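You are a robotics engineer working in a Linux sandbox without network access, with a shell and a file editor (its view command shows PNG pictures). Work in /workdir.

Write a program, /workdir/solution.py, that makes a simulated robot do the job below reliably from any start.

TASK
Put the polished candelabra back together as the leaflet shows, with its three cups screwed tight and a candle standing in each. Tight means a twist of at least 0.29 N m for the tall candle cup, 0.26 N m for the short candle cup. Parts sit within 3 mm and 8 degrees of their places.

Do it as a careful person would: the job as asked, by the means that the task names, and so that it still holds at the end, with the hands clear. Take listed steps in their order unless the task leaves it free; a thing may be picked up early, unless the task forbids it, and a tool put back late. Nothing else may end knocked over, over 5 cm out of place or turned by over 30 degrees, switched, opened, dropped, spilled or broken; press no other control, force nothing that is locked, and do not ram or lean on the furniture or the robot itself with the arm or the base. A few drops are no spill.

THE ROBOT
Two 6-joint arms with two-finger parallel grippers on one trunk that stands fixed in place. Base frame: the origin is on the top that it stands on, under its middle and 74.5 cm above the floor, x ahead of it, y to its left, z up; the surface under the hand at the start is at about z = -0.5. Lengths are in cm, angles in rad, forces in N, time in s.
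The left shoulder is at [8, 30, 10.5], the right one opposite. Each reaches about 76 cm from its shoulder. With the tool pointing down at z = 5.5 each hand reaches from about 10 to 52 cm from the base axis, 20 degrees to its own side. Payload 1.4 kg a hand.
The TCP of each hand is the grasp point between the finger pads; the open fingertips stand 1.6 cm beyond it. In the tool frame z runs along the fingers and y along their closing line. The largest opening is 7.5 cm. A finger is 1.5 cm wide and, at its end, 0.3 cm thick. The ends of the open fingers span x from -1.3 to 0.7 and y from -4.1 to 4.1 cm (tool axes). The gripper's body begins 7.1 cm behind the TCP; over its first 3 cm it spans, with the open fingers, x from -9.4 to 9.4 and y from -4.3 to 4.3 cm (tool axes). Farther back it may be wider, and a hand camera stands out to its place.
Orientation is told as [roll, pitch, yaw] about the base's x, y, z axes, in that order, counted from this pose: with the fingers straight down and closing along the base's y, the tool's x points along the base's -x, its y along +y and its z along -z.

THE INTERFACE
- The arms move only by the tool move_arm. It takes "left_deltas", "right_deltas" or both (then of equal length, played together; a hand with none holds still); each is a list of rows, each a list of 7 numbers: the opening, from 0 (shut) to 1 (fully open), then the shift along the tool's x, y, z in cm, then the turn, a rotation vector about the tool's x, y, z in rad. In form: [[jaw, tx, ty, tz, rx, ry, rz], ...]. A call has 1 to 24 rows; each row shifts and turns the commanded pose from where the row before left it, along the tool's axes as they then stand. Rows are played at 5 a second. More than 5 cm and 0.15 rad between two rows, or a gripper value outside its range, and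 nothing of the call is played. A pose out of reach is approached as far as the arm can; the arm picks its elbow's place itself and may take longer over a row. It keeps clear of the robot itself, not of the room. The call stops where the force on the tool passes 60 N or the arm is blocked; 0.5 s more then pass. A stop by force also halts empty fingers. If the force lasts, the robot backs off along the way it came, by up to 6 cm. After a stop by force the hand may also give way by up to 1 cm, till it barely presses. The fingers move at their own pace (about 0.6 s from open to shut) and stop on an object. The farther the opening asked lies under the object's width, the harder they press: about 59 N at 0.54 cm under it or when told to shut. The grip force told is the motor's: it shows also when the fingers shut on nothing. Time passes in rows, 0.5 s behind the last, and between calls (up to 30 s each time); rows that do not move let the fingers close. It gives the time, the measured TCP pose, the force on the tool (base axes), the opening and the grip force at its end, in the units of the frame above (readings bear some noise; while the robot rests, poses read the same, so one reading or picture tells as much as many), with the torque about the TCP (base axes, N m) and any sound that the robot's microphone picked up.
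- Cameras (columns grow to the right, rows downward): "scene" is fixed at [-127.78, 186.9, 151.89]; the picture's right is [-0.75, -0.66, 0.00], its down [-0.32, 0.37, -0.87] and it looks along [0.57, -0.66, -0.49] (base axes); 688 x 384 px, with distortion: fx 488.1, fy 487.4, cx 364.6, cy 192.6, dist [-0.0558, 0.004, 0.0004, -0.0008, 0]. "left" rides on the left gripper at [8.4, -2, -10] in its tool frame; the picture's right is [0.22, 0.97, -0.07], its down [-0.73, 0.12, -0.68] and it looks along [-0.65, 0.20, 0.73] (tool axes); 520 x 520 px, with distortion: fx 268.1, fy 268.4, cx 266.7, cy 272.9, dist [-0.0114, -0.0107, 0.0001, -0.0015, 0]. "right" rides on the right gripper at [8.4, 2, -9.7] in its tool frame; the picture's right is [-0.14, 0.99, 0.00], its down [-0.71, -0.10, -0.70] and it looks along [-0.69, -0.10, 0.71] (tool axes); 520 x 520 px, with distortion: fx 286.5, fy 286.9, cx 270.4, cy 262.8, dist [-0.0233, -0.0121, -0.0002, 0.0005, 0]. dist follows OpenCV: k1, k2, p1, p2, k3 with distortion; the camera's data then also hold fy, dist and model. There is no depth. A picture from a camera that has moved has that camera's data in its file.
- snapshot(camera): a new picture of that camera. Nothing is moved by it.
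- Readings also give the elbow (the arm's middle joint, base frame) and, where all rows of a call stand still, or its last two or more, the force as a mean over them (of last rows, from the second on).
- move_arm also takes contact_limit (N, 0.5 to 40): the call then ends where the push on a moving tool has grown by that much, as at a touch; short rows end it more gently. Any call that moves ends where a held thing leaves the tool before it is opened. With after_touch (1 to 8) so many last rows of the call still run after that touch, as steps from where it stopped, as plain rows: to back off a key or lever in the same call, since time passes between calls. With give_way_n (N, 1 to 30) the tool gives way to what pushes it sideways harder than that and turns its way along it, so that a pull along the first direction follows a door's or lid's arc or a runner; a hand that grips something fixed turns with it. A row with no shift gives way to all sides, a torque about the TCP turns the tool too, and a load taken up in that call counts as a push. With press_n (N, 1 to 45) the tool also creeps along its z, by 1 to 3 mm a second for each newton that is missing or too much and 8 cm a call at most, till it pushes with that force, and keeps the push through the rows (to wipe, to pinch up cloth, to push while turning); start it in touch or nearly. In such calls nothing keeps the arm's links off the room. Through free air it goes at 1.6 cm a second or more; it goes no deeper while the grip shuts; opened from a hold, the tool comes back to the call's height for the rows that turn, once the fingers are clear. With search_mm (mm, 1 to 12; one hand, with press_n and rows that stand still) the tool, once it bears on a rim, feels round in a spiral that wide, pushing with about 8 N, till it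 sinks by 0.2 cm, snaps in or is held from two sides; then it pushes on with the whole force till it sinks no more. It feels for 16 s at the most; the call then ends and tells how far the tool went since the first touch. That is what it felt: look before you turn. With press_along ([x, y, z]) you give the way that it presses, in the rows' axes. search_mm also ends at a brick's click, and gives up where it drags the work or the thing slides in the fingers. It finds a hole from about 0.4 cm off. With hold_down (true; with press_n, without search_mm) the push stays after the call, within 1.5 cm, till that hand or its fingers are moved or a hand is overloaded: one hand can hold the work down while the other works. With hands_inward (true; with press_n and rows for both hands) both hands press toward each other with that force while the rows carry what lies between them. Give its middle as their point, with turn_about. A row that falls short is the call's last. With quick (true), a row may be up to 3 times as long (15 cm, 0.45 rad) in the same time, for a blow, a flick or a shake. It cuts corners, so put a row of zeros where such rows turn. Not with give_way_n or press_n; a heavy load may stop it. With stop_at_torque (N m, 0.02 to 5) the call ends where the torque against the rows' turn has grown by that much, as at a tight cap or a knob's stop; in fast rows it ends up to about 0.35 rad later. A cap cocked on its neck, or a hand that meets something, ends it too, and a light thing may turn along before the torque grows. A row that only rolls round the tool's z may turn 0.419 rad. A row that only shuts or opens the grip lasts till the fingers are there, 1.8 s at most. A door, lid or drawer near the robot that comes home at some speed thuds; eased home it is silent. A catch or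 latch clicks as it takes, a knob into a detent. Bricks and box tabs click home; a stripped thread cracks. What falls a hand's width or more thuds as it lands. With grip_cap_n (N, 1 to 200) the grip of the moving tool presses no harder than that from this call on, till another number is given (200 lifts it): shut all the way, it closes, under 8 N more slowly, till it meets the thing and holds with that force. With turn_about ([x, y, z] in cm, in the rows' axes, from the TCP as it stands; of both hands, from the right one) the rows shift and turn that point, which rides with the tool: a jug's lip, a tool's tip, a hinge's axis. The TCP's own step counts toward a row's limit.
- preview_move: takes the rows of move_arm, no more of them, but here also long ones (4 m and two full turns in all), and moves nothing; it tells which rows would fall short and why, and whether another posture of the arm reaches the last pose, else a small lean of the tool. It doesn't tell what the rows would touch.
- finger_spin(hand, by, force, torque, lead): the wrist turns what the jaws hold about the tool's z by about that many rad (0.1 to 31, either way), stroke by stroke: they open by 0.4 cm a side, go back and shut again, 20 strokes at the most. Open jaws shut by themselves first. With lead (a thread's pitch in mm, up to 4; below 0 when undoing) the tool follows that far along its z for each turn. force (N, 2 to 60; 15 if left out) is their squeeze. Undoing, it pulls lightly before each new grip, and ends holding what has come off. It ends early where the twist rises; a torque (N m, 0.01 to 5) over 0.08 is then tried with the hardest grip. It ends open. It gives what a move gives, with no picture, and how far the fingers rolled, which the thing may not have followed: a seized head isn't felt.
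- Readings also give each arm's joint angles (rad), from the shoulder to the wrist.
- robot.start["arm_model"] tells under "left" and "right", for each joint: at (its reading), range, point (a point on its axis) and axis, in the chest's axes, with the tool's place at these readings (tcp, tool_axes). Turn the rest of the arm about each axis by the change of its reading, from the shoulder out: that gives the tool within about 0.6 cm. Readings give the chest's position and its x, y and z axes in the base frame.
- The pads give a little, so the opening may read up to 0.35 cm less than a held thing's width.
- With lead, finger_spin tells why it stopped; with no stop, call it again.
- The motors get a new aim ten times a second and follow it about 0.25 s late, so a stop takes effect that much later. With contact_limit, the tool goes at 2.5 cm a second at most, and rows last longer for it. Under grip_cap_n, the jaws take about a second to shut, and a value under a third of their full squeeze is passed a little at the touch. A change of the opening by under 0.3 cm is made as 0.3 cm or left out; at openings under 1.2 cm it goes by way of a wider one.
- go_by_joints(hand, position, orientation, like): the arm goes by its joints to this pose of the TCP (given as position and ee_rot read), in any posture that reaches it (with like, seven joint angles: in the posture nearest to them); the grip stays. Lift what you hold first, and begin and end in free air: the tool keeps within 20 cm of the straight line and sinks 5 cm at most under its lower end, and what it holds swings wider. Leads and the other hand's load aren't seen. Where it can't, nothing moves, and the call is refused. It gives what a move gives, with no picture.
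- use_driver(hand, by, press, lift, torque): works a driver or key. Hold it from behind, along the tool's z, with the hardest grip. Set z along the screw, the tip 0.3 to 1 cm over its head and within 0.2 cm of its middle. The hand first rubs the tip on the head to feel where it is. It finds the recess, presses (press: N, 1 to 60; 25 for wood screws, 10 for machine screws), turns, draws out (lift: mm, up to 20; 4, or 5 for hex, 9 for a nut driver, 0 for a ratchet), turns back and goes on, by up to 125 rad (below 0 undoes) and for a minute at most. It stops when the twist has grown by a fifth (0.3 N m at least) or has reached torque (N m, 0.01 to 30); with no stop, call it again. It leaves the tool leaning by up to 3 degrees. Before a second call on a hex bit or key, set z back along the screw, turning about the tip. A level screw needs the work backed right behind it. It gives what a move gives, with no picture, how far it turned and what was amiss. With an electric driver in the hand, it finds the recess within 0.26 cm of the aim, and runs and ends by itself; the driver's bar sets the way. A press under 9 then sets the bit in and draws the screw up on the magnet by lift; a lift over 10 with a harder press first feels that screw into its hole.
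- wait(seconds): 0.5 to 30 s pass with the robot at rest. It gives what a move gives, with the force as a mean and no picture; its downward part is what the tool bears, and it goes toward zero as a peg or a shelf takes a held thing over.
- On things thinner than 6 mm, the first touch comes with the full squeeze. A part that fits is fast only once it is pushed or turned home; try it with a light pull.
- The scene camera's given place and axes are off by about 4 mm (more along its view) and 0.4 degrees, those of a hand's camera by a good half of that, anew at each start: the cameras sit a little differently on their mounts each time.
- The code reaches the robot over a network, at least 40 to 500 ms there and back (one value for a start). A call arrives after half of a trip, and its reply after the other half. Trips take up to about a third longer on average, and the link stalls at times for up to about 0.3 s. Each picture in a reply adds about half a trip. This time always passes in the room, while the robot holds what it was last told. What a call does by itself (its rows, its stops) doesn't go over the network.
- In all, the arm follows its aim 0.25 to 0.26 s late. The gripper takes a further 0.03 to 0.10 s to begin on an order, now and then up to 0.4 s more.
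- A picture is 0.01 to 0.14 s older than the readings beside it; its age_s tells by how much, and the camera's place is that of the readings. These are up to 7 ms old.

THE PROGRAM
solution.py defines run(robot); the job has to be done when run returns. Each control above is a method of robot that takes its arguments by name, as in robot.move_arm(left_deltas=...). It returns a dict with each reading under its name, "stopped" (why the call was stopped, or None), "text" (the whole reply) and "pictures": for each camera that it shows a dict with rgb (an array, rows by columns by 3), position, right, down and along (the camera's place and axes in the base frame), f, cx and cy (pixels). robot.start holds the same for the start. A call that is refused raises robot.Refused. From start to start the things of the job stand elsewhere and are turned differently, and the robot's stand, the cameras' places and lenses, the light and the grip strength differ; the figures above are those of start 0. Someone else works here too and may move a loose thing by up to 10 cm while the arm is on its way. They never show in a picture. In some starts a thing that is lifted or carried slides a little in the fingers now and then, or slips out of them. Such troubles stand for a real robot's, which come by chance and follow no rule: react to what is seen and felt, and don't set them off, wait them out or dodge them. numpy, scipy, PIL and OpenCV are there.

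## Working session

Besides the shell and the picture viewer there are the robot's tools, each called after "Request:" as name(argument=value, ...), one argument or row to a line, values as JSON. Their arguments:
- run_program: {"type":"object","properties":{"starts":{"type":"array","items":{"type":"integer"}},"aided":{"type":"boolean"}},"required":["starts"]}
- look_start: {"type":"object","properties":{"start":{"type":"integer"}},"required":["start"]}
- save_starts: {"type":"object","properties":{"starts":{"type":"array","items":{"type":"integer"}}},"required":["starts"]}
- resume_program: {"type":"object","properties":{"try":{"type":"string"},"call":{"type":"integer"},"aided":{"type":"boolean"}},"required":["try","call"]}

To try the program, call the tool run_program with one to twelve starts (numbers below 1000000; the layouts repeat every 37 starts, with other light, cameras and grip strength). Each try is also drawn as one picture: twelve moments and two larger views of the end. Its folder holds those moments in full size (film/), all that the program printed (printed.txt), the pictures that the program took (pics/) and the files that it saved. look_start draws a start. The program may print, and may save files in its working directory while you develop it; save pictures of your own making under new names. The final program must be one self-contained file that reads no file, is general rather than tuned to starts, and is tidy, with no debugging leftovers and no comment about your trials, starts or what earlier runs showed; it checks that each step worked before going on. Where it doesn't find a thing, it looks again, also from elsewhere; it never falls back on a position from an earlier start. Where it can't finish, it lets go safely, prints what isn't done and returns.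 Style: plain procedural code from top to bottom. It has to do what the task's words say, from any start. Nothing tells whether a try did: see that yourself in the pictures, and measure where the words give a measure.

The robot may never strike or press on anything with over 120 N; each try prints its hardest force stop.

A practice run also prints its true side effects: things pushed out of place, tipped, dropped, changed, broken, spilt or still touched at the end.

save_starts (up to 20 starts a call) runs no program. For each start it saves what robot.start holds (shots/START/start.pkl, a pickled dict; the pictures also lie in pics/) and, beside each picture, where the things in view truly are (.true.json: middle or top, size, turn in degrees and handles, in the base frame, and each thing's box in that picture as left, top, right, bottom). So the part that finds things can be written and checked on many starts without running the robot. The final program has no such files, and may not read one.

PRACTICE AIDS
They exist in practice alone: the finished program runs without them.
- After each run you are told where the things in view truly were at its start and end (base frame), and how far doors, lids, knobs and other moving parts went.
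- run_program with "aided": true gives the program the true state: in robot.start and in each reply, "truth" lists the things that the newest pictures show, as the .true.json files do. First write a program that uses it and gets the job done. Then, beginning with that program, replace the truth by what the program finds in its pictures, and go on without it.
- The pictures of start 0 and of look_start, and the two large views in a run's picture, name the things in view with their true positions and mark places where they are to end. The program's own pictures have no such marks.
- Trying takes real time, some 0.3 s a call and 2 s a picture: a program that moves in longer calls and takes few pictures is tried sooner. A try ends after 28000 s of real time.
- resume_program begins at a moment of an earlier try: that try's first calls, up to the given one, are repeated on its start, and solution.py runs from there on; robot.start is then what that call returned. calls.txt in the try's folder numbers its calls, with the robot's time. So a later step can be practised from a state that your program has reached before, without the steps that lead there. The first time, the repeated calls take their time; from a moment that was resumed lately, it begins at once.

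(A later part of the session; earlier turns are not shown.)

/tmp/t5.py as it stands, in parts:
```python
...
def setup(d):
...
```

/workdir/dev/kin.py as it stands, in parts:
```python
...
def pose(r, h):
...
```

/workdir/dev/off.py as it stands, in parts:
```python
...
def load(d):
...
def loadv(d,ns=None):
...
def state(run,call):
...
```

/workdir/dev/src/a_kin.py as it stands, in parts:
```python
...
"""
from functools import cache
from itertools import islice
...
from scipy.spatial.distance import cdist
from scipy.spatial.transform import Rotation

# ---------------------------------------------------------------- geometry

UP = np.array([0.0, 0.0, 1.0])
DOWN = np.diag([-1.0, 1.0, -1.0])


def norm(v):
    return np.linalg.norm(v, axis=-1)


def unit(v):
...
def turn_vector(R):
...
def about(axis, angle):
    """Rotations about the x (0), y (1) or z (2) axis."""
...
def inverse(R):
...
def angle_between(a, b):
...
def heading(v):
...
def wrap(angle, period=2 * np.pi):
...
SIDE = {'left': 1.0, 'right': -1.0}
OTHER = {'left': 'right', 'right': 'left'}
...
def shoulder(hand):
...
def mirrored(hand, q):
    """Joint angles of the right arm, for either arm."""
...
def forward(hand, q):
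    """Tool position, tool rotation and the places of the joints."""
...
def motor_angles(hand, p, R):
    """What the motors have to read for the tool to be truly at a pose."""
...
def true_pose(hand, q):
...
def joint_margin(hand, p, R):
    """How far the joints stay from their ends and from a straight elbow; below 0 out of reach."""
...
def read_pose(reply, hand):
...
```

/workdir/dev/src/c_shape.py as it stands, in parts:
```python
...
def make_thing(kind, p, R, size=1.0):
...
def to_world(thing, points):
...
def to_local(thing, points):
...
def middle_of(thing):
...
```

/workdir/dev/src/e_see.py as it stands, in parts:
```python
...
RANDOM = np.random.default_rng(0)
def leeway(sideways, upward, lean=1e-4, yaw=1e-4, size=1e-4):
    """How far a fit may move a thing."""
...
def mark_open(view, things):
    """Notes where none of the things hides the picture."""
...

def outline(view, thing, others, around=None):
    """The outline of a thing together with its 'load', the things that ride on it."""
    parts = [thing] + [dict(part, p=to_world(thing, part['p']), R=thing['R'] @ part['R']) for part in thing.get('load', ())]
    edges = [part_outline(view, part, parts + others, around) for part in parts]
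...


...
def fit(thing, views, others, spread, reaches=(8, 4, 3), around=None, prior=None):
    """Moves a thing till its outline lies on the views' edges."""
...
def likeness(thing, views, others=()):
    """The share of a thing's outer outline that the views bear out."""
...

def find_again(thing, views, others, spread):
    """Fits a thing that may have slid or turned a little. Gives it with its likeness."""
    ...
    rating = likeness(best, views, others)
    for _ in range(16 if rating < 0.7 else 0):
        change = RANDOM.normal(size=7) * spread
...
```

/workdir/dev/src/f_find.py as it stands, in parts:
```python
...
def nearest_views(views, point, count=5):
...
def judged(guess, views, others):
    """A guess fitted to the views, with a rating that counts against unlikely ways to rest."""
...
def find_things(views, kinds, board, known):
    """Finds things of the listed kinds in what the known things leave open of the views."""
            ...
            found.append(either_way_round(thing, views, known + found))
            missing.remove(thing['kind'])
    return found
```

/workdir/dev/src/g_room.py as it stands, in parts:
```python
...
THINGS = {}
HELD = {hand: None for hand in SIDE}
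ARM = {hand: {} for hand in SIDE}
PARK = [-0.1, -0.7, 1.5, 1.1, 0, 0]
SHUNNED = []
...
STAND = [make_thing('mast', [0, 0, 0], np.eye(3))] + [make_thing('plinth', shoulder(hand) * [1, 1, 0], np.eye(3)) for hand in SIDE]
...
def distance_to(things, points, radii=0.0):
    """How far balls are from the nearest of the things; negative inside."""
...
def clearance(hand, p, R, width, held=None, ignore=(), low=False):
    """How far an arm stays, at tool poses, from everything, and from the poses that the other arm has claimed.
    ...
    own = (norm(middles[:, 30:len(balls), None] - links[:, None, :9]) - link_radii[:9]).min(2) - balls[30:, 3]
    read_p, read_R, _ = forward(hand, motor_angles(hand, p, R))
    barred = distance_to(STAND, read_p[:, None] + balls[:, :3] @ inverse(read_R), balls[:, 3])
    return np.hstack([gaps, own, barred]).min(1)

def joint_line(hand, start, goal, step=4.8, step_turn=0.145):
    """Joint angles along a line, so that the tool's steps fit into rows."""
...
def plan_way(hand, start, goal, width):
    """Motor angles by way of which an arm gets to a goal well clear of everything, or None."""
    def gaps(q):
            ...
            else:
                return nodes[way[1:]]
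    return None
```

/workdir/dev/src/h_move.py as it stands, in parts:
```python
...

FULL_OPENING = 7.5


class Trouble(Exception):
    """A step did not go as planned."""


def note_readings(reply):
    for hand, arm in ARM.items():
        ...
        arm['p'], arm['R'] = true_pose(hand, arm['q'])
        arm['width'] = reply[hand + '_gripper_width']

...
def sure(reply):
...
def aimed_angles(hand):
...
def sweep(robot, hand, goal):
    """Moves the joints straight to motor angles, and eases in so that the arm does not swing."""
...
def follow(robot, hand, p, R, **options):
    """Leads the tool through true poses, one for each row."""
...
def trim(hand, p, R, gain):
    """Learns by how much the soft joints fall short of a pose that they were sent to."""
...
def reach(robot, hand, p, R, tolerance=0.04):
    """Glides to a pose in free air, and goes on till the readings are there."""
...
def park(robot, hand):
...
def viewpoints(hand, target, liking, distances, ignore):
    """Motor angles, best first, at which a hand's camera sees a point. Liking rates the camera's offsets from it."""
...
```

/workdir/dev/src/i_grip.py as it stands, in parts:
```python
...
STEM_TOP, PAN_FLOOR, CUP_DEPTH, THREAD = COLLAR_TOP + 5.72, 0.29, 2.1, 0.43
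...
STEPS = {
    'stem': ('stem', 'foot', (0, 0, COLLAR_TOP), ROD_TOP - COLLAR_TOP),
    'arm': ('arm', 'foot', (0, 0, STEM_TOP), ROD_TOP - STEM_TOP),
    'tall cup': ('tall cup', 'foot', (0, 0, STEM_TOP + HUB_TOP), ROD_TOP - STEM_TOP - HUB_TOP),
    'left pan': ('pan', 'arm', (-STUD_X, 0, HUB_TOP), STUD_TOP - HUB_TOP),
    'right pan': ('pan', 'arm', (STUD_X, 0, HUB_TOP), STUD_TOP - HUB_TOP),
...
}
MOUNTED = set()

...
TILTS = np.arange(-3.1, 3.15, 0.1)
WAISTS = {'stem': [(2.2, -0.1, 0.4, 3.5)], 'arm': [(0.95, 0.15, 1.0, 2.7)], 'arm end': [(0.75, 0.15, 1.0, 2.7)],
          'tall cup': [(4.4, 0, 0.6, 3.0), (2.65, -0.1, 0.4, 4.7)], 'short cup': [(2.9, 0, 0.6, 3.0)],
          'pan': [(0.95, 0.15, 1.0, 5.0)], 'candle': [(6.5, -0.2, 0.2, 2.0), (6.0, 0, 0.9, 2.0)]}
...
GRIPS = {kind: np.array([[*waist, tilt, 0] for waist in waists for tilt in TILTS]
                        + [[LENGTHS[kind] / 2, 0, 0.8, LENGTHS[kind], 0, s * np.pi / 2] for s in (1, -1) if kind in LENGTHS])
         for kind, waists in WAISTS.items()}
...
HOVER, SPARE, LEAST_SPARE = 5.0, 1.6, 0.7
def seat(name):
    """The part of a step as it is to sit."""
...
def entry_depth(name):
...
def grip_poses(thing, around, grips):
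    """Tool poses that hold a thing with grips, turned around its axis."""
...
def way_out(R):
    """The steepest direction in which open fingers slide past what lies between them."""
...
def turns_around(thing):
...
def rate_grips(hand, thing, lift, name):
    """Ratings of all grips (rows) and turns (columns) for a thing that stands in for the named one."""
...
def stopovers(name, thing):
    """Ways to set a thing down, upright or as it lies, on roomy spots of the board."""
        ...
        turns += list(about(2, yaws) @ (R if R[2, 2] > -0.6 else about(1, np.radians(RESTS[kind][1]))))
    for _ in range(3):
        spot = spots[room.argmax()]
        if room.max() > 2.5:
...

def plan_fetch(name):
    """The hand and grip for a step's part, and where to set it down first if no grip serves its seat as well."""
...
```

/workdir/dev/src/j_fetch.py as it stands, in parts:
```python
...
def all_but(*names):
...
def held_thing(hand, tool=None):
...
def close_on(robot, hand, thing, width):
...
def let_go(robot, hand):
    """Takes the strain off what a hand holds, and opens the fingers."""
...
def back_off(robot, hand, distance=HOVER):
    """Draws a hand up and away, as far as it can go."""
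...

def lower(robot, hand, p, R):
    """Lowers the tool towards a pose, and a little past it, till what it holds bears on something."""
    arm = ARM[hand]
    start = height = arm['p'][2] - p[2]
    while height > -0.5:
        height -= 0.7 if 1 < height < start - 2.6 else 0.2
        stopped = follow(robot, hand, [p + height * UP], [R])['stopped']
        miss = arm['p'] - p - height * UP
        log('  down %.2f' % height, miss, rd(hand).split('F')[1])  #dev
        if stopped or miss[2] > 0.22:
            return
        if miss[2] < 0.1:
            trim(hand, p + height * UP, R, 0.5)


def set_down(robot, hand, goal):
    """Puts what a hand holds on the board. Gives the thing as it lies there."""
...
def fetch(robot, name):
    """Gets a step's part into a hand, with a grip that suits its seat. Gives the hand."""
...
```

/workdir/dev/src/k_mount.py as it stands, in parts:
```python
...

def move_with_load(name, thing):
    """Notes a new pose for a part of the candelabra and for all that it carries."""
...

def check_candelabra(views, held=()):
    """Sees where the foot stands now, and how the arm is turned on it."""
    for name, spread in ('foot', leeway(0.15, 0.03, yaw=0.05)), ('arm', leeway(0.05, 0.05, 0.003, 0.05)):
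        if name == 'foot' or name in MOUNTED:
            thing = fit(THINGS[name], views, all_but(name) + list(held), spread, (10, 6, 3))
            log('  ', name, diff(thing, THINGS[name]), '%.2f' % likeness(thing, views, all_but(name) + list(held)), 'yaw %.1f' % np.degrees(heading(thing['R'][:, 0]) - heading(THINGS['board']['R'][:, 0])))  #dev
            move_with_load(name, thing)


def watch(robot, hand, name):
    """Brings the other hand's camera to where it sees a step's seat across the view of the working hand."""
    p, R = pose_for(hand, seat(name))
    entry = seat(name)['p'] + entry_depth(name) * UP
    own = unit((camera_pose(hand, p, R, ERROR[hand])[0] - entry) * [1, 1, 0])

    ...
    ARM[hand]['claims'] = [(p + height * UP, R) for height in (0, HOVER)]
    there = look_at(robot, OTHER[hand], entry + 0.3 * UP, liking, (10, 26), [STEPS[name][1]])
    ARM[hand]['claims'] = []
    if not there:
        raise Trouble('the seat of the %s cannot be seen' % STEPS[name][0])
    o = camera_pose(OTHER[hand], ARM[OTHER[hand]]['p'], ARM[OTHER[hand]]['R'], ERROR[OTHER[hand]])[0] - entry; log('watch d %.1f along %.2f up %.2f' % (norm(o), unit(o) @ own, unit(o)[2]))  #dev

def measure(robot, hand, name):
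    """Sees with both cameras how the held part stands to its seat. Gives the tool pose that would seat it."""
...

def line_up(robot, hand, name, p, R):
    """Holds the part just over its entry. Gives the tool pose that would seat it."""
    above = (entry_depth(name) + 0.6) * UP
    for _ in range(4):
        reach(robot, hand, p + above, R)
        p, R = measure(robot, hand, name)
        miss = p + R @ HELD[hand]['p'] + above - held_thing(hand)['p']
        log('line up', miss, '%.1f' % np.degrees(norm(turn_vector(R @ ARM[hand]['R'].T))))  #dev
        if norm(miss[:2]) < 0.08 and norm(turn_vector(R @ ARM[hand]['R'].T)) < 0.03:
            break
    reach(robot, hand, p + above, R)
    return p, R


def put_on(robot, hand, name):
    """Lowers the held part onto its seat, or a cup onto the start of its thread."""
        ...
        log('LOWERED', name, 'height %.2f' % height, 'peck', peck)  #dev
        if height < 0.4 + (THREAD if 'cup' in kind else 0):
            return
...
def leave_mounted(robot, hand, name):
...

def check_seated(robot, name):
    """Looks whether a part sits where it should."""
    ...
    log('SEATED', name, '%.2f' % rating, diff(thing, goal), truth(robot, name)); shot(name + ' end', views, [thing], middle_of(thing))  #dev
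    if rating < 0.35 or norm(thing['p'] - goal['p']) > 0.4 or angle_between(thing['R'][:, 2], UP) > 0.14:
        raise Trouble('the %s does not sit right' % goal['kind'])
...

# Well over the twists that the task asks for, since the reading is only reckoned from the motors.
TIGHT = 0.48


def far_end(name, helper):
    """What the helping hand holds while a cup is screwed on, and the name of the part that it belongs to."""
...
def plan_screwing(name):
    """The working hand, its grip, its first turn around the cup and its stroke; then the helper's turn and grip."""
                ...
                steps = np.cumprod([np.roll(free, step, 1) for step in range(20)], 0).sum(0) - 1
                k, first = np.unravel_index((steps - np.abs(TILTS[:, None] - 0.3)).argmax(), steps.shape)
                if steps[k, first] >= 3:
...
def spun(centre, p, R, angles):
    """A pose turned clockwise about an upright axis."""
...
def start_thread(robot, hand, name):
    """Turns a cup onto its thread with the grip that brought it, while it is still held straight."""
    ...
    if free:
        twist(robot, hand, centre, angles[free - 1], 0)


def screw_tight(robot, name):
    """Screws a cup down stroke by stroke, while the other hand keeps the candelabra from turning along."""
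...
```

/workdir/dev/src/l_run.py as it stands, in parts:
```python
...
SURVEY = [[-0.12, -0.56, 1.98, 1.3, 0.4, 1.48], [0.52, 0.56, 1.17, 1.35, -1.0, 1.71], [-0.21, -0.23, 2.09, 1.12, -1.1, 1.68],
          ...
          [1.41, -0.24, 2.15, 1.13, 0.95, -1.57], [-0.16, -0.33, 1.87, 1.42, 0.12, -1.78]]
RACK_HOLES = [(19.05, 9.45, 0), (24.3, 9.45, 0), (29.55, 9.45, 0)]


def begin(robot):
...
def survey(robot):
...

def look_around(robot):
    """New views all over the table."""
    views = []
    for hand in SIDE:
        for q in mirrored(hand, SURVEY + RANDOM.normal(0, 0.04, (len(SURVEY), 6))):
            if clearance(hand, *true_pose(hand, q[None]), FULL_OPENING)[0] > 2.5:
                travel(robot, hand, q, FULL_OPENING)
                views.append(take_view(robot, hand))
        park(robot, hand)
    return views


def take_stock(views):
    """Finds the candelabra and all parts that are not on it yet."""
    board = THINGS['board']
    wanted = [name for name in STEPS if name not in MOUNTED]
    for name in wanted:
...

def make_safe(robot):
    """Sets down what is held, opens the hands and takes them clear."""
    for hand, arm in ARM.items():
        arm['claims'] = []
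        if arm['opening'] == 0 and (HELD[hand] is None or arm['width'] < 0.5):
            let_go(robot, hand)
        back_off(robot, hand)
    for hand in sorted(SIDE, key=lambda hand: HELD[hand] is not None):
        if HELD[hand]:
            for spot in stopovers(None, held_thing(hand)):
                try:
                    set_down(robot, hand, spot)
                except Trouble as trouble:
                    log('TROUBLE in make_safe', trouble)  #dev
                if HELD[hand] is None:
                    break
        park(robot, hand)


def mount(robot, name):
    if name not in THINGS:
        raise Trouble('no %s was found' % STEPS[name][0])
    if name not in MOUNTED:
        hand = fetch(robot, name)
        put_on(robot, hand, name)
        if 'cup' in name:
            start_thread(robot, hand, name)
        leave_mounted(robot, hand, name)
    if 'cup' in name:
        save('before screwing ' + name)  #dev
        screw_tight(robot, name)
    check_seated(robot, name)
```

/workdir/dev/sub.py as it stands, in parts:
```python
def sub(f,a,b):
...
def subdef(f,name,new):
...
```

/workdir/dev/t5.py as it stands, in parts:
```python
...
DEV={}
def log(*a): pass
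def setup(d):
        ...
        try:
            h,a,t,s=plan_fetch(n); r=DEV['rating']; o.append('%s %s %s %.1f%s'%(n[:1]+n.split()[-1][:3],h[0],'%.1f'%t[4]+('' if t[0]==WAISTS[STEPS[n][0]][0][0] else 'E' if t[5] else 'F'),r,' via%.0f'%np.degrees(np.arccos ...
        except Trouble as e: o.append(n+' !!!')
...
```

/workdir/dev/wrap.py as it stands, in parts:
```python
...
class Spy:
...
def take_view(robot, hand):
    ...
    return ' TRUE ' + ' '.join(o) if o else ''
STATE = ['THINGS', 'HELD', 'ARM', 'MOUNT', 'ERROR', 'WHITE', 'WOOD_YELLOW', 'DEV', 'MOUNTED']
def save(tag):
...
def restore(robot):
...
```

```bash
cd /workdir/dev; cp -r src /tmp/src_before20
cat > /tmp/e1.py <<'E'
exec(open('/workdir/dev/sub.py').read())
sub('g_room.py','PARK = [-0.1, -0.7, 1.5, 1.1, 0, 0]','PARK = [-0.15, -0.4, 1.2, 1.0, 0, 0]')
sub('g_room.py','''    read_p, read_R, _ = forward(hand, motor_angles(hand, p, R))
    barred = distance_to(STAND, read_p[:, None] + balls[:, :3] @ inverse(read_R), balls[:, 3])
    return np.hstack([gaps, own, barred]).min(1)''','''    read_p, read_R, joints = forward(hand, motor_angles(hand, p, R))
    barred = distance_to(STAND, read_p[:, None] + balls[:, :3] @ inverse(read_R), balls[:, 3])
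    # With its wrist over the shoulder an arm would swing round.
    outboard = norm((joints[:, 3] - shoulder(hand))[:, :2]) - 6
    return np.c_[gaps, own, barred, outboard].min(1)''')
sub('h_move.py',"        arm['width'] = reply[hand + '_gripper_width']","        arm['width'], arm['joints'] = reply[hand + '_gripper_width'], reply[hand + '_joint angles']")
subdef('h_move.py','play','''
def rows_through(hand, angles, opening):
    """The rows that lead an arm from its commanded pose through motor angles."""
    poses = [ARM[hand]['aim'], *zip(*forward(hand, angles)[:2])]
    return {hand + '_deltas': [[float(opening / FULL_OPENING), *((p - last_p) @ last_R).tolist(), *turn_vector(last_R.T @ R).tolist()]
                               for (last_p, last_R), (p, R) in zip(poses, poses[1:])]}


def play(robot, hand, angles, **options):
    """Commands an arm through motor angles, one for each row. Gives the last reply."""
    arm = ARM[hand]
    angles = np.vstack([joint_line(hand, a, b) for a, b in zip([aimed_angles(hand), *angles], angles)])
    for batch in np.array_split(angles, (len(angles) + 23) // 24):
        reply = robot.move_arm(**rows_through(hand, batch, arm['opening']), **options)
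        note_readings(reply)
        arm['aim'] = forward(hand, batch[-1])[:2]
        if reply['stopped'] or 'out of reach' in reply['text']:
            arm['aim'] = read_pose(reply, hand)
            break
    return reply
''')
subdef('h_move.py','travel','''
def regain_aim(robot, hand):
    """Rows that fall short shift the commanded pose. If that shows, commands the pose at which the free arm stands."""
    arm = ARM[hand]
    if np.abs(arm['q'] - aimed_angles(hand)).max() > 0.025:
        log('REGAIN', hand, np.degrees(arm['q'] - aimed_angles(hand)))  #dev
        p, R = arm['aim'] = forward(hand, arm['q'])[:2]
        with suppress(robot.Refused):
            note_readings(robot.go_by_joints(hand=hand, position=p.tolist(), like=arm['joints'],
                                             orientation=Rotation.from_matrix(R @ DOWN).as_euler('xyz').tolist()))


def travel(robot, hand, goal, opening=None):
    """Takes an arm through free air to motor angles."""
    arm = ARM[hand]
    regain_aim(robot, hand)
    way = plan_way(hand, arm['q'], goal, max(arm['width'], opening or 0))
    arm.update(opening=opening or arm['opening'], sag=np.zeros(6))
    for q in way:
        sweep(robot, hand, q)
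        regain_aim(robot, hand)
        if np.abs(arm['q'] - q).max() > 0.08:
            raise Trouble('the %s arm did not get where it was sent' % hand)
''')
sub('h_move.py','''class Trouble(Exception):
    """A step did not go as planned."""


''','')
sub('h_move.py','FULL_OPENING = 7.5\n\n\n','FULL_OPENING = 7.5\n\n\n')
sub('a_kin.py','from functools import cache','from contextlib import suppress\nfrom functools import cache')
sub('a_kin.py','''Rotation

# ---''','''Rotation


class Trouble(Exception):
    """A step did not go as planned."""


class NoWay(Trouble):
    """An arm has no free way to a pose, and has not moved."""


# ---''')
sub('g_room.py','''well clear of everything, or None."""''','''well clear of everything."""''')
sub('g_room.py','''                return nodes[way[1:]]
    return None''','''                return nodes[way[1:]]
    raise NoWay('there is no free way for the %s arm' % hand)''')
subdef('h_move.py','look_at','''
def look_at(robot, hand, target, liking, distances, ignore):
    """Brings a hand's camera to a good place to see a point."""
    for goal in islice(viewpoints(hand, target, liking, distances, ignore), 4):
        with suppress(NoWay):
            return travel(robot, hand, goal, FULL_OPENING)
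    raise NoWay('the %s camera finds no place to look from' % hand)
''')
# ---- grips
sub('i_grip.py',"'tall cup': [(4.4, 0, 0.6, 3.0), (2.65, -0.1, 0.4, 4.7)], 'short cup': [(2.9, 0, 0.6, 3.0)],","'tall cup': [(4.5, -0.25, 0.6, 2.9), (2.65, -0.1, 0.4, 4.7)], 'short cup': [(2.9, -0.25, 0.6, 2.9), (2.9, 0, 0.8, 2.9)],")
subdef('i_grip.py','plan_fetch','''
def is_allowed(robot, hand, p, R, width):
    """Asks the robot whether it lets a hand come down to a pose."""
    over, there = motor_angles(hand, p + np.outer([HOVER, -0.2], way_out(R)), np.array([R, R]))
    angles = np.vstack([np.linspace(aimed_angles(hand), over, 9)[1:], there])
    return 'fall short' not in robot.preview_move(**rows_through(hand, angles, min(width + SPARE, FULL_OPENING)))['text']


def plan_fetch(robot, name):
    """The hand, turn and grip for a step's part, and where to set it down first if no grip serves its seat as well."""
    def ratings(thing, lift=HOVER):
        return np.array([rate_grips(hand, thing, lift, name) for hand in SIDE])

    part = THINGS[name]
    grips, turns, here = GRIPS[part['kind']], turns_around(part), ratings(part)
    # With a tilt near 0.6 the hand's camera sees the gap between the part and its seat.
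    awkward = np.abs(grips[:, 4] - 0.6)
    spots, onward = [None], [ratings(seat(name), entry_depth(name) + 2).max(2) - 0.8 * awkward - 8 * np.maximum(awkward - 0.5, 0)]
    for _ in range(300):
        if len(spots) == 1 and (here.max(2) + onward[0]).max() < here.max() - 1.5:
            for spot in stopovers(name, part):
                between = ratings(spot).max(2)
                spots.append(spot)
                onward.append(between + max((between + onward[0]).max(), -12) - 1.3)
        total = here + np.max(onward, 0)[..., None]
        if total.max() == -np.inf:
            break
        side, k, j = np.unravel_index(total.argmax(), total.shape)
        hand = list(SIDE)[side]
        if is_allowed(robot, hand, *grip_poses(part, turns[j], grips[k]), grips[k, 3]):
            stopover = spots[np.argmax(onward, 0)[side, k]]; DEV['rating'] = total.max(); log('plan', name, hand, grips[k], '%.1f' % total.max(), 'refused', _, stopover and (stopover['p'], stopover['R'][:, 2]))  #dev
            return hand, turns[j], grips[k], spots[np.argmax(onward, 0)[side, k]]
        here[side, max(k - 2, 0):k + 3, max(j - 1, 0):j + 2] -= 0.15
        here[side, k, j] = -np.inf
    raise Trouble('no hand can take the %s' % part['kind'])
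''')
sub('j_fetch.py','plan_fetch(name)','plan_fetch(robot, name)')
sub('j_fetch.py','''    for _ in range(3):
        for hand in SIDE:''','''    for _ in range(4):
        for hand in SIDE:''')
subdef('j_fetch.py','lower','''
def lower(robot, hand, p, R):
    """Lowers the tool towards a pose, and a little past it, till what it holds bears on something."""
    arm, pushes = ARM[hand], []
    start = height = arm['p'][2] - p[2]
    while height > -0.5:
        height -= 1.0 if 1.3 < height < start - 2.6 else 0.3
        reply = follow(robot, hand, [p + height * UP], [R])
        pushes.append(reply[hand + '_ft_force'][2])
        behind = arm['p'][2] - p[2] - height
        log('  down %.2f' % height, arm['p'] - p - height * UP, rd(hand).split('F')[1])  #dev
        if reply['stopped'] or behind > 0.55 or (behind > 0.1 and pushes[-1] - pushes[0] > 3):
            return
''')
# ---- candelabra
subdef('k_mount.py','move_with_load','''
def riders(name):
    """The mounted parts that a part carries, also by way of others."""
    return [rider for other in STEPS if other in MOUNTED and STEPS[other][1] == name for rider in [other] + riders(other)]


def with_load(name):
    thing = THINGS[name]
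    return dict(thing, load=[dict(THINGS[rider], p=to_local(thing, THINGS[rider]['p']), R=thing['R'].T @ THINGS[rider]['R'])
                             for rider in riders(name)])


def note_with_load(name, thing):
    THINGS[name] = make_thing(thing['kind'], thing['p'], thing['R'], thing['size'])
    THINGS.update(zip(riders(name), load_of(thing)))
''')
sub('e_see.py','''def outline(view, thing, others, around=None):
    """The outline of a thing together with its 'load', the things that ride on it."""
    parts = [thing] + [dict(part, p=to_world(thing, part['p']), R=thing['R'] @ part['R']) for part in thing.get('load', ())]''','''def load_of(thing):
    """The things that ride on a thing; its 'load' holds them in its own frame."""
    return [dict(part, p=to_world(thing, part['p']), R=thing['R'] @ part['R']) for part in thing.get('load', ())]


def outline(view, thing, others, around=None):
    """The outline of a thing together with its load."""
    parts = [thing] + load_of(thing)''')
sub('e_see.py','def find_again(thing, views, others, spread):','def find_again(thing, views, others, spread, good=0.7):')
sub('e_see.py','16 if rating < 0.7 else 0','16 if rating < good else 0')
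subdef('k_mount.py','check_candelabra','''
def check_candelabra(views, held=()):
    """Sees where the candelabra stands now, and how the arm is turned on its rod. Gives the likeness."""
    others = all_but('foot', *riders('foot')) + list(held)
    foot, rating = find_again(with_load('foot'), views, others, leeway(0.4, 0.01, yaw=0.08), 0.45)
    log('   foot', diff(foot, THINGS['foot']), '%.2f' % rating, 'yaw %.1f' % np.degrees(heading(foot['R'][:, 0]) - heading(THINGS['board']['R'][:, 0])))  #dev
    if rating > 0.3:
        note_with_load('foot', foot)
        if 'arm' in MOUNTED:
            others = all_but('arm', *riders('arm')) + list(held)
            note_with_load('arm', fit(with_load('arm'), views, others, leeway(1e-4, 1e-4, yaw=0.03), (8, 4, 3)))
            log('   arm', diff(THINGS['arm'], seat('arm')))  #dev
    return rating
''')
sub('k_mount.py','''    there = look_at(robot, OTHER[hand], entry + 0.3 * UP, liking, (10, 26), [STEPS[name][1]])
    ARM[hand]['claims'] = []
    if not there:
        raise Trouble('the seat of the %s cannot be seen' % STEPS[name][0])
''','''    look_at(robot, OTHER[hand], entry + 0.3 * UP, liking, (10, 26), [STEPS[name][1]])
    ARM[hand]['claims'] = []
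''')
subdef('k_mount.py','line_up','''
def line_up(robot, hand, name, p, R):
    """Holds the part just over its entry. Gives the tool pose that would seat it."""
    above = (entry_depth(name) + 0.6) * UP
    for _ in range(4):
        reach(robot, hand, p + above, R, tolerance=0.25)
        p, R = measure(robot, hand, name)
        log('line up', p + above - ARM[hand]['p'], '%.1f' % np.degrees(norm(turn_vector(R @ ARM[hand]['R'].T))))  #dev
        if norm(p + above - ARM[hand]['p']) < 0.35 and norm(turn_vector(R @ ARM[hand]['R'].T)) < 0.04:
            break
    reach(robot, hand, p + above, R)
    return p, R
''')
sub('k_mount.py',"if height < 0.4 + (THREAD if 'cup' in kind else 0):","if height < (0.7 if 'cup' in kind else 0.4):")
sub('k_mount.py','''# Well over the twists that the task asks for, since the reading is only reckoned from the motors.
TIGHT = 0.48
''','''# In N m, and well over what the task asks for, since the twist is only reckoned from the motors.
TIGHT = 0.43
SEAT_STIFFNESS = 1.8
TWISTS = {name: [0.03] * 3 for name in STEPS if 'cup' in name}
''')
sub('k_mount.py','(steps - np.abs(TILTS[:, None] - 0.3)).argmax()','((steps >= 3) * 99 + steps - 15 * np.abs(TILTS[:, None] - 0.85)).argmax()')
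subdef('k_mount.py','twist','''
def twist_missing(name):
    """By how much each twist that was felt on a cup, less the arm's own friction, falls short of tight."""
    felt = np.array(TWISTS[name])
    return TIGHT + np.clip(np.median(felt), 0, 0.12) - felt


def feels_tight(name):
    return twist_missing(name)[-2:].max() <= 0


def twist(robot, hand, name, centre, span):
    """One clockwise stroke with a light push, in steps that shrink as the cup gets tight. Gives the angle turned."""
    arm, angle = ARM[hand], 0.0
    p, R = arm['p'] - 0.2 * UP, arm['R']
    o = []  #dev
    while angle < span:
        step = min(np.clip((twist_missing(name)[-6:].min() + 0.05) / SEAT_STIFFNESS, 0.03, 0.28), span + 0.03 - angle)
        reply = follow(robot, hand, *spun(centre, p, R, [angle + step / 2, angle + step]))
        sure(reply)
        angle += step
        TWISTS[name].append(reply[hand + '_ft_torque'][2] + np.cross(arm['p'] - centre, reply[hand + '_ft_force'])[2] / 100)
        o.append(TWISTS[name][-1])  #dev
        if step < 0.2 and angle < span: log('   tighten %.2f %.2f felt %.2f' % (angle, -turn_vector(arm['R'] @ R.T)[2], o[-1]), rd(hand).split('lag')[1], '| helper', rd(OTHER[hand]).split('lag')[1].split(' T ')[0])  #dev
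        if feels_tight(name):
            break
    log('  stroke %.2f of %.2f' % (angle, span), np.array(o), rd(hand).split('F')[1], '| helper', rd(OTHER[hand]).split('lag')[1].split(' T ')[0])  #dev
    return angle
''')
sub('k_mount.py','twist(robot, hand, centre, angles[free - 1], 0)','twist(robot, hand, name, centre, angles[free - 1])')
subdef('k_mount.py','screw_tight','''
def hold_far_end(robot, helper, name, around, grip):
    width = grip[3] * THINGS['arm']['size']
    p, R = grip_poses(far_end(name, helper)[0], around, grip)
    travel(robot, helper, motor_angles(helper, p + HOVER * UP, R), width + SPARE)
    for _ in range(2):
        check_candelabra([take_view(robot, helper)])
        reach(robot, helper, *grip_poses(far_end(name, helper)[0], around, grip), tolerance=0.1)
    close_on(robot, helper, far_end(name, helper)[0], width)


def see_cup(robot, name):
    views = [take_view(robot, hand) for hand in SIDE]
    check_candelabra(views)
    cup = fit(dict(THINGS[name], p=THINGS[name]['p'] + THREAD / 2 * UP), views, all_but(name), leeway(0.15, 0.2), (8, 4, 2))
    log('cup %.2f' % likeness(cup, views, all_but(name)), cup['p'] - THINGS[name]['p'], truth(robot, name))  #dev
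    if likeness(cup, views, all_but(name)) < 0.3:
        raise Trouble('the %s is not on its thread' % name)
    return cup


def screw_tight(robot, name):
    """Screws a cup down till it feels tight in two grips running. The other hand keeps the candelabra from turning along."""
    for hand in SIDE:
        park(robot, hand)
    hand, grip, first, span, hold_turn, hold = plan_screwing(name)
    log('screw plan', hand, np.array([grip[4], first, span, hold_turn, hold[4]]))  #dev
    helper, width = OTHER[hand], grip[3] * THINGS[name]['size']
    hold_far_end(robot, helper, name, hold_turn, hold)
    p, R = grip_poses(THINGS[name], first, grip)
    travel(robot, hand, motor_angles(hand, p + 3 * UP, R), width + SPARE)
    cup, was_tight = see_cup(robot, name), False
    for stroke in range(int(45 / span) + 2):
        reach(robot, hand, *grip_poses(cup, first, grip), tolerance=0.15)
        close_on(robot, hand, cup, width)
        angle = twist(robot, hand, name, cup['p'], span)
        let_go(robot, hand)
        if was_tight and feels_tight(name):
            let_go(robot, helper)
            back_off(robot, hand, 3)
            back_off(robot, helper, 3)
            return
        was_tight = feels_tight(name)
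        if stroke % 5 == 4 or twist_missing(name)[-1] < TIGHT / 2:
            cup = see_cup(robot, name)
        back = np.linspace(angle, 0, int(angle / 0.14) + 2)
        sure(follow(robot, hand, *spun(cup['p'], *grip_poses(cup, first, grip), back)))
    raise Trouble('the %s does not get tight' % name)
''')
# ---- the job
subdef('l_run.py','look_around','''
def look_around(robot):
    """New views all over the table."""
    views = []
    for hand in SIDE:
        for usual in mirrored(hand, SURVEY):
            q = usual + RANDOM.normal(size=(12, 6)) * np.linspace(0.03, 0.2, 12)[:, None]
            p, R = true_pose(hand, q)
            free = (clearance(hand, p, R, FULL_OPENING) > 3) & (joint_margin(hand, p, R) > 0.03) & (p[:, 2] > 10)
            with suppress(NoWay):
                if free.any():
                    travel(robot, hand, q[free.argmax()], FULL_OPENING)
                    views.append(take_view(robot, hand))
        park(robot, hand)
    return views
''')
subdef('l_run.py','take_stock','''
def find_candelabra(views):
    if check_candelabra(nearest_views(views, middle_of(THINGS['foot']), 6)) > 0.45:
        return
    old = with_load('foot')
    for foot in find_things(views, ['foot'], THINGS['board'], all_but('foot', *riders('foot'))):
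        yaw = wrap(heading(foot['R'][:, 0]) - heading(old['R'][:, 0]), np.pi / 2)
        note_with_load('foot', dict(old, p=foot['p'], R=about(2, yaw) @ old['R']))
        if check_candelabra(nearest_views(views, middle_of(foot), 6)) > 0.45:
            return
    note_with_load('foot', old)
    raise Trouble('the foot of the candelabra is not to be seen')


def check_seats(views):
    """Sees which parts sit in their seats. One that is caught askew over its seat counts as loose."""
    for name, (_, carrier, _, _) in STEPS.items():
        rating = 0
        if carrier == 'foot' or carrier in MOUNTED:
            goal = seat(name)
            nearest = nearest_views(views, middle_of(goal), 6)
            thing, rating = find_again(goal, nearest, all_but(name), leeway(0.2, 0.5, 0.08, 0.1 if name == 'arm' else 1e-4), 0.6)
            log('seat', name, name in MOUNTED, '%.2f' % rating, diff(thing, goal))  #dev
        if rating > (0.4 if name in MOUNTED else 0.55):
            screwed = name in TWISTS and len(TWISTS[name]) > 3
            if screwed or riders(name) or sits_right(thing, goal, THREAD * (name in TWISTS)):
                THINGS[name] = goal
                MOUNTED.add(name)
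                continue
            THINGS[name] = thing
        else:
            THINGS.pop(name, None)
        MOUNTED.discard(name)
        TIGHTENED.discard(name)
        del TWISTS.get(name, [])[3:]


def take_stock(views):
    """Finds the candelabra, the parts that are on it and those that are not."""
    board = THINGS['board']
    for name in STEPS.keys() - MOUNTED:
        THINGS.pop(name, None)
    find_candelabra(views)
    check_seats(views)
    wanted = [name for name in STEPS if name not in THINGS]
    kinds, found = [STEPS[name][0] for name in wanted], []
    for hole in RACK_HOLES:
        rating, candle = judged(dict(board, kind='candle', p=to_world(board, hole)), views, all_but())
        if rating > 0.55 and 'candle' in kinds:
            found.append(candle)
            kinds.remove('candle')
    found += find_things(views, kinds, board, all_but() + found)
    found.sort(key=lambda thing: -thing['p'][1])
    for name in wanted:
        kinds = [thing['kind'] for thing in found]
        if STEPS[name][0] in kinds:
            THINGS[name] = found.pop(kinds.index(STEPS[name][0]))
            log('found', name, middle_of(THINGS[name]), THINGS[name]['R'][:, 2])  #dev
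''')
sub('f_find.py','''            missing.remove(thing['kind'])
    return found''','''            missing.remove(thing['kind'])
    for view in views:
        mark_open(view, view['hands'])
    return found''')
sub('k_mount.py','''def check_seated(robot, name):''','''def sits_right(thing, goal, slack=0):
    return norm(thing['p'] - goal['p']) < 0.4 + slack and angle_between(thing['R'][:, 2], UP) < 0.14


def check_seated(robot, name):''')
sub('k_mount.py',"if rating < 0.35 or norm(thing['p'] - goal['p']) > 0.4 or angle_between(thing['R'][:, 2], UP) > 0.14:","if rating < 0.35 or not sits_right(thing, goal):")
sub('i_grip.py','MOUNTED = set()','MOUNTED, TIGHTENED = set(), set()')
subdef('l_run.py','make_safe','''
def make_safe(robot):
    """Sets down what is held, opens the hands and takes them clear."""
    for hand, arm in ARM.items():
        arm['claims'] = []
        with suppress(Trouble, robot.Refused):
            if arm['opening'] == 0 and (HELD[hand] is None or arm['width'] < 0.5):
                let_go(robot, hand)
            for _ in range(2):
                if clearance(hand, arm['p'][None], arm['R'][None], arm['width'], HELD[hand])[0] < 2:
                    back_off(robot, hand)
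    for hand in 2 * sorted(SIDE, key=lambda hand: HELD[hand] is not None):
        for spot in stopovers(None, held_thing(hand)) if HELD[hand] else ():
            with suppress(Trouble, robot.Refused):
                if HELD[hand]:
                    set_down(robot, hand, spot)
        with suppress(Trouble, robot.Refused):
            park(robot, hand)
''')
subdef('l_run.py','mount','''
def mount(robot, name):
    DEV['tag'] = name; save('before ' + name)  #dev
    if name not in THINGS:
        raise Trouble('no %s was found' % STEPS[name][0])
    if name not in MOUNTED:
        hand = fetch(robot, name)
        put_on(robot, hand, name)
        if name in TWISTS:
            start_thread(robot, hand, name)
        leave_mounted(robot, hand, name)
    if name in TWISTS:
        save('before screwing ' + name)  #dev
        screw_tight(robot, name)
        TIGHTENED.add(name)
    check_seated(robot, name)


def steps_left():
    return [name for name in STEPS if name not in (TIGHTENED if name in TWISTS else MOUNTED)]


def assemble(robot, views):
    """Goes through the steps. After the last one, and after any trouble, it looks at everything afresh."""
    patience = 2
    for _ in range(ROUNDS):
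        try:
            if views != 'resume':  #dev
                take_stock(views or look_around(robot))
            if not steps_left():
                return
            if patience and STEPS.keys() - THINGS.keys():
                patience -= 1
                raise Trouble('not all parts were found')
            for name in steps_left():
                mount(robot, name)
                patience = 1
        except (Trouble, robot.Refused) as trouble:
            print('Starting over from a new look:', trouble)
            log('TROUBLE', DEV['tag'], trouble); DEV.setdefault('troubles', []).append(DEV['tag'])  #dev
            if DEV['troubles'].count(DEV['tag']) >= 4 or DEV['clock'] > 2400: break  #dev
        views = None
        make_safe(robot)
''')
sub('l_run.py','RACK_HOLES = [(19.05, 9.45, 0), (24.3, 9.45, 0), (29.55, 9.45, 0)]\n','RACK_HOLES = [(19.05, 9.45, 0), (24.3, 9.45, 0), (29.55, 9.45, 0)]\nROUNDS = 20\n')
sub('/workdir/dev/wrap.py',"'DEV', 'MOUNTED']","'DEV', 'MOUNTED', 'TIGHTENED', 'TWISTS']")
open('/workdir/dev/main.py','w').write('''
class suppress(suppress):
    def __exit__(s, t, e, tb):
        r = super().__exit__(t, e, tb)
        if r: log('suppressed', e)
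        return r
def run(robot):
    robot = Spy(robot)
    try:
        if robot.start.get('clock', 1) > 0: restore(robot); views = 'resume'
        else:
            begin(robot); DEV['tag'] = 'survey'; views = survey(robot)
        assemble(robot, views)
        make_safe(robot)
    except Exception: log('CRASH', traceback.format_exc())
    log('END', steps_left(), DEV.get('troubles'))
''')
E
python3 /tmp/e1.py && ./mk.sh main.py && sed -i "s/h,a,t,s=plan_fetch(n)/h,a,t,s=plan_fetch(None,n)/; s/^def log(\*a): pass/def log(*a): pass\ndef is_allowed(*a): return True/" t5.py && (OMP_NUM_THREADS=1 python3 t5.py 0 1 3 4 & OMP_NUM_THREADS=1 python3 t5.py 7 8 10 11; wait)
```

```text
ok 0.5
7 sste l 0.6 -0.8 | aarm l 0.6 -3.2 | tcup r -1.5 -1.5 via68 | lpan l 0.6 -0.1 | rpan l 0.7 -0.4 | lcup l 1.1 -1.3 | rcup r 1.0 -1.3 | lcan r 0.6 -0.0 | mcan r 0.6 -0.0 | rcan r 0.6 -0.0 7s [0.0]
0 sste r 0.6 -1.0 | aarm l 0.3 -3.7 | tcup l 0.6 -0.0 | lpan l 0.6 -0.2 | rpan l 0.7 -1.1 | lcup l 1.4 -6.3 via87 | rcup r 1.4 -3.0 via87 | lcan r 0.8 -0.2 | mcan r 0.6 -0.0 | rcan r 0.6 -0.0 11s [0.0]
8 sste l 0.6 -0.9 | aarm l 0.6 -3.4 | tcup l 0.6 -0.0 | lpan l 0.6 -0.2 | rpan r 0.6 -0.3 | lcup l 0.9 -1.4 | rcup l 1.0 -2.0 | lcan r 0.6 -0.0 | mcan r 0.6 -0.0 | rcan r 0.6 -0.0 7s [0.0]
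1 sste r 0.6 -0.9 | aarm l 0.6 -3.3 | tcup r 0.6 -0.0 | lpan l 0.6 -0.2 | rpan l 0.7 -0.3 | lcup l 1.0 -1.4 | rcup r -1.4 -6.6 via76 | lcan r 0.7 -0.1 | mcan r 0.6 -0.0 | rcan r 0.6 -0.0 7s [0.0]
3 sste r 0.6 -0.8 | aarm l 0.6 -3.4 | tcup r 0.6 -0.1 | lpan l 0.6 -0.2 | rpan r 0.8 -2.0 | lcup l 1.0 -1.3 | rcup r 1.1 -2.5 | lcan r 0.8 -0.2 | mcan r 0.6 -0.0 | rcan r 0.6 -0.0 7s [0.0]
10 sste l 0.6 -1.0 | aarm l 0.6 -3.4 | tcup l 0.6 -0.0 | lpan l 0.6 -0.2 | rpan r 0.8 -1.6 | lcup l 0.0E -4.6 via87 | rcup r 1.4 -2.9 via87 | lcan r 0.7 -0.1 | mcan r 0.6 -0.0 | rcan r 0.6 -0.0 12s [0.0]
4 sste l -2.0 -3.0 via92 | aarm l 0.3 -3.7 | tcup l 0.6 -0.0 | lpan l 0.6 -0.5 | rpan r 0.6 -0.3 | lcup l 0.8 -1.5 | rcup r 0.9 -1.5 | lcan l 0.7 -0.1 | mcan r 0.7 -0.1 | rcan r 0.6 -0.0 10s [0.0]
11 sste r 0.6 -0.8 | aarm l 0.6 -3.3 | tcup l -1.5 -3.7 via107 | lpan l 0.6 -0.1 | rpan r 0.0 -2.3 via0 | lcup l 1.0 -1.3 | rcup r 1.4 -2.7 via88 | lcan r 0.8 -0.2 | mcan r 0.6 -0.1 | rcan r 0.6 -0.0 13s [0.0]
```

```bash
cd /workdir/dev; free -g | head -2; df -h /workdir | tail -1; du -sh ../runs/019_start2; cat > /tmp/e2.py <<'E'
exec(open('/workdir/dev/sub.py').read())
sub('j_fetch.py','''pushes[-1] - pushes[0] > 3):
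            return
''','''pushes[-1] - pushes[0] > 3):
            return
        if len(pushes) == 1:
            trim(hand, p + height * UP, R, 0.6)
''')
subdef('l_run.py','check_seats','''
def check_seats(views):
    """Sees which parts sit in their seats. One that is caught askew over its seat counts as loose."""
    for name, (_, carrier, _, _) in STEPS.items():
        if name in TIGHTENED or HELD_DOWN_BY.get(name) in MOUNTED or carrier not in MOUNTED | {'foot'}:
            if name in MOUNTED: n = nearest_views(views, middle_of(seat(name)), 6); t = fit(seat(name), n, all_but(name), leeway(.2, .3, .08, .1 if name == 'arm' else 1e-4), (6, 3, 2)); log('fixed', name, '%.2f' % likeness(t, n, all_but(name)), diff(t, seat(name)))  #dev
            continue
        goal = seat(name)
        thing, rating = find_again(goal, nearest_views(views, middle_of(goal), 6), all_but(name),
                                   leeway(0.2, 0.5, 0.08, 0.1 if name == 'arm' else 1e-4), 0.6)
        log('seat', name, name in MOUNTED, '%.2f' % rating, diff(thing, goal))  #dev
        there = rating > (0.42 if name in MOUNTED else 0.55)
        screwed = name in MOUNTED and name in TWISTS
        MOUNTED.discard(name)
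        THINGS.pop(name, None)
        if there and (screwed or sits_right(thing, goal, THREAD * (name in TWISTS))):
            THINGS[name] = goal
            MOUNTED.add(name)
        elif there:
            THINGS[name] = thing
''')
sub('i_grip.py','MOUNTED, TIGHTENED =',"HELD_DOWN_BY = {'stem': 'arm', 'arm': 'tall cup', 'left pan': 'left cup', 'right pan': 'right cup'}\nMOUNTED, TIGHTENED =")
E
python3 /tmp/e2.py; ./mk.sh main.py; cat > /tmp/t7.py <<'E'
exec(open('/workdir/dev/t5.py').read().split("if __name__")[0])
def log(*a): print(*a)
for d in range(12):
    V,T=setup(d); o=[]
    if d==0:
        print([clearance('right',*true_pose('right',np.array(SURVEY+[PARK])),7.5)])
    for n in STEPS:
        THINGS[n]=seat(n); MOUNTED.add(n)
        if 'cup' in n:
            h,g,f,s,ht,ho=plan_screwing(n); o.append('%s tilt %.1f span %.1f hold %.1f'%(h,g[4],s,ho[4]))
    print(d,o); MOUNTED.clear()
    if d==0:
        print([clearance('right',*true_pose('right',np.array(SURVEY+[PARK])),7.5)])
state('019_start2',1774); V=loadv('019_start2',range(336,348)); MOUNTED.discard('right candle'); TIGHTENED.update(TWISTS); t=time.time(); take_stock(V); print(steps_left(),time.time()-t)
note_with_load('foot',dict(with_load('foot'),p=THINGS['foot']['p']+[5,6,0])); take_stock(V); print(steps_left(),time.time()-t)
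E
OMP_NUM_THREADS=1 python3 /tmp/t7.py
```

```text
               total        used        free      shared  buff/cache   available
Mem:               3           0           3           0           0           3
/dev/vda        252G  3.6G   78G   5% /
342M	../runs/019_start2
ok 0.5
[array([4.58, 4.22, 5.6 , 5.85, 3.66, 5.01, 4.35, 3.84, 6.11])]
0 ['left tilt 0.8 span 2.3 hold 1.3', 'left tilt 0.8 span 2.4 hold 0.9', 'right tilt 0.8 span 2.4 hold 1.3']
[array([ 4.58, -0.08,  5.6 ,  1.51, -1.84,  5.01,  4.35,  3.84,  6.11])]
1 ['right tilt 0.8 span 2.4 hold 1.3', 'left tilt 0.8 span 2.4 hold 1.1', 'right tilt 0.8 span 2.4 hold 1.4']
2 ['left tilt 0.8 span 2.4 hold 1.2', 'left tilt 0.8 span 2.3 hold 1.0', 'right tilt 0.8 span 2.3 hold 1.2']
3 ['left tilt 0.8 span 2.4 hold 1.2', 'left tilt 0.8 span 2.4 hold 0.8', 'right tilt 0.8 span 2.3 hold 1.4']
4 ['left tilt 0.8 span 2.4 hold 1.2', 'left tilt 0.8 span 2.4 hold 1.3', 'right tilt 0.8 span 2.3 hold 1.3']
5 ['right tilt 0.8 span 2.3 hold 1.3', 'left tilt 0.8 span 2.4 hold 0.6', 'right tilt 0.8 span 2.4 hold 1.4']
6 ['right tilt 0.8 span 2.3 hold 1.2', 'left tilt 0.8 span 2.4 hold 0.7', 'right tilt 0.8 span 2.4 hold 1.4']
7 ['left tilt 0.8 span 2.4 hold 1.2', 'left tilt 0.8 span 2.4 hold -1.2', 'right tilt 0.8 span 2.3 hold 1.5']
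8 ['left tilt 0.8 span 2.3 hold 1.2', 'left tilt 0.8 span 2.3 hold 0.9', 'right tilt 0.8 span 2.6 hold 1.1']
9 ['left tilt 0.8 span 2.3 hold 0.9', 'left tilt 0.7 span 2.6 hold 0.6', 'right tilt 0.8 span 2.4 hold 1.4']
10 ['left tilt 0.8 span 2.3 hold 1.0', 'left tilt 0.8 span 2.4 hold 1.1', 'right tilt 0.8 span 2.4 hold 1.4']
11 ['left tilt 0.8 span 2.4 hold 1.2', 'left tilt 0.8 span 2.4 hold 1.3', 'right tilt 0.8 span 2.4 hold 1.3']Traceback (most recent call last):
  File "/tmp/t7.py", line 14, in <module>
    state('019_start2',1774); V=loadv('019_start2',range(336,348)); MOUNTED.discard('right candle'); TIGHTENED.update(TWISTS); t=time.time(); take_stock(V); print(steps_left(),time.time()-t)
                                                                                                                                              ~~~~~~~~~~^^^
  File "/workdir/dev/src/l_run.py", line 103, in take_stock
    find_candelabra(views)
    ~~~~~~~~~~~~~~~^^^^^^^
  File "/workdir/dev/src/l_run.py", line 65, in find_candelabra
    if check_candelabra(nearest_views(views, middle_of(THINGS['foot']), 6)) > 0.45:
       ~~~~~~~~~~~~~~~~^^^^^^^^^^^^^^^^^^^^^^^^^^^^^^^^^^^^^^^^^^^^^^^^^^^^
  File "/workdir/dev/src/k_mount.py", line 27, in check_candelabra
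    log('   foot', diff(foot, THINGS['foot']), '%.2f' % rating, 'yaw %.1f' % np.degrees(heading(foot['R'][:, 0]) - heading(THINGS['board']['R'][:, 0])))  #dev
                   ^^^^
NameError: name 'diff' is not defined
```

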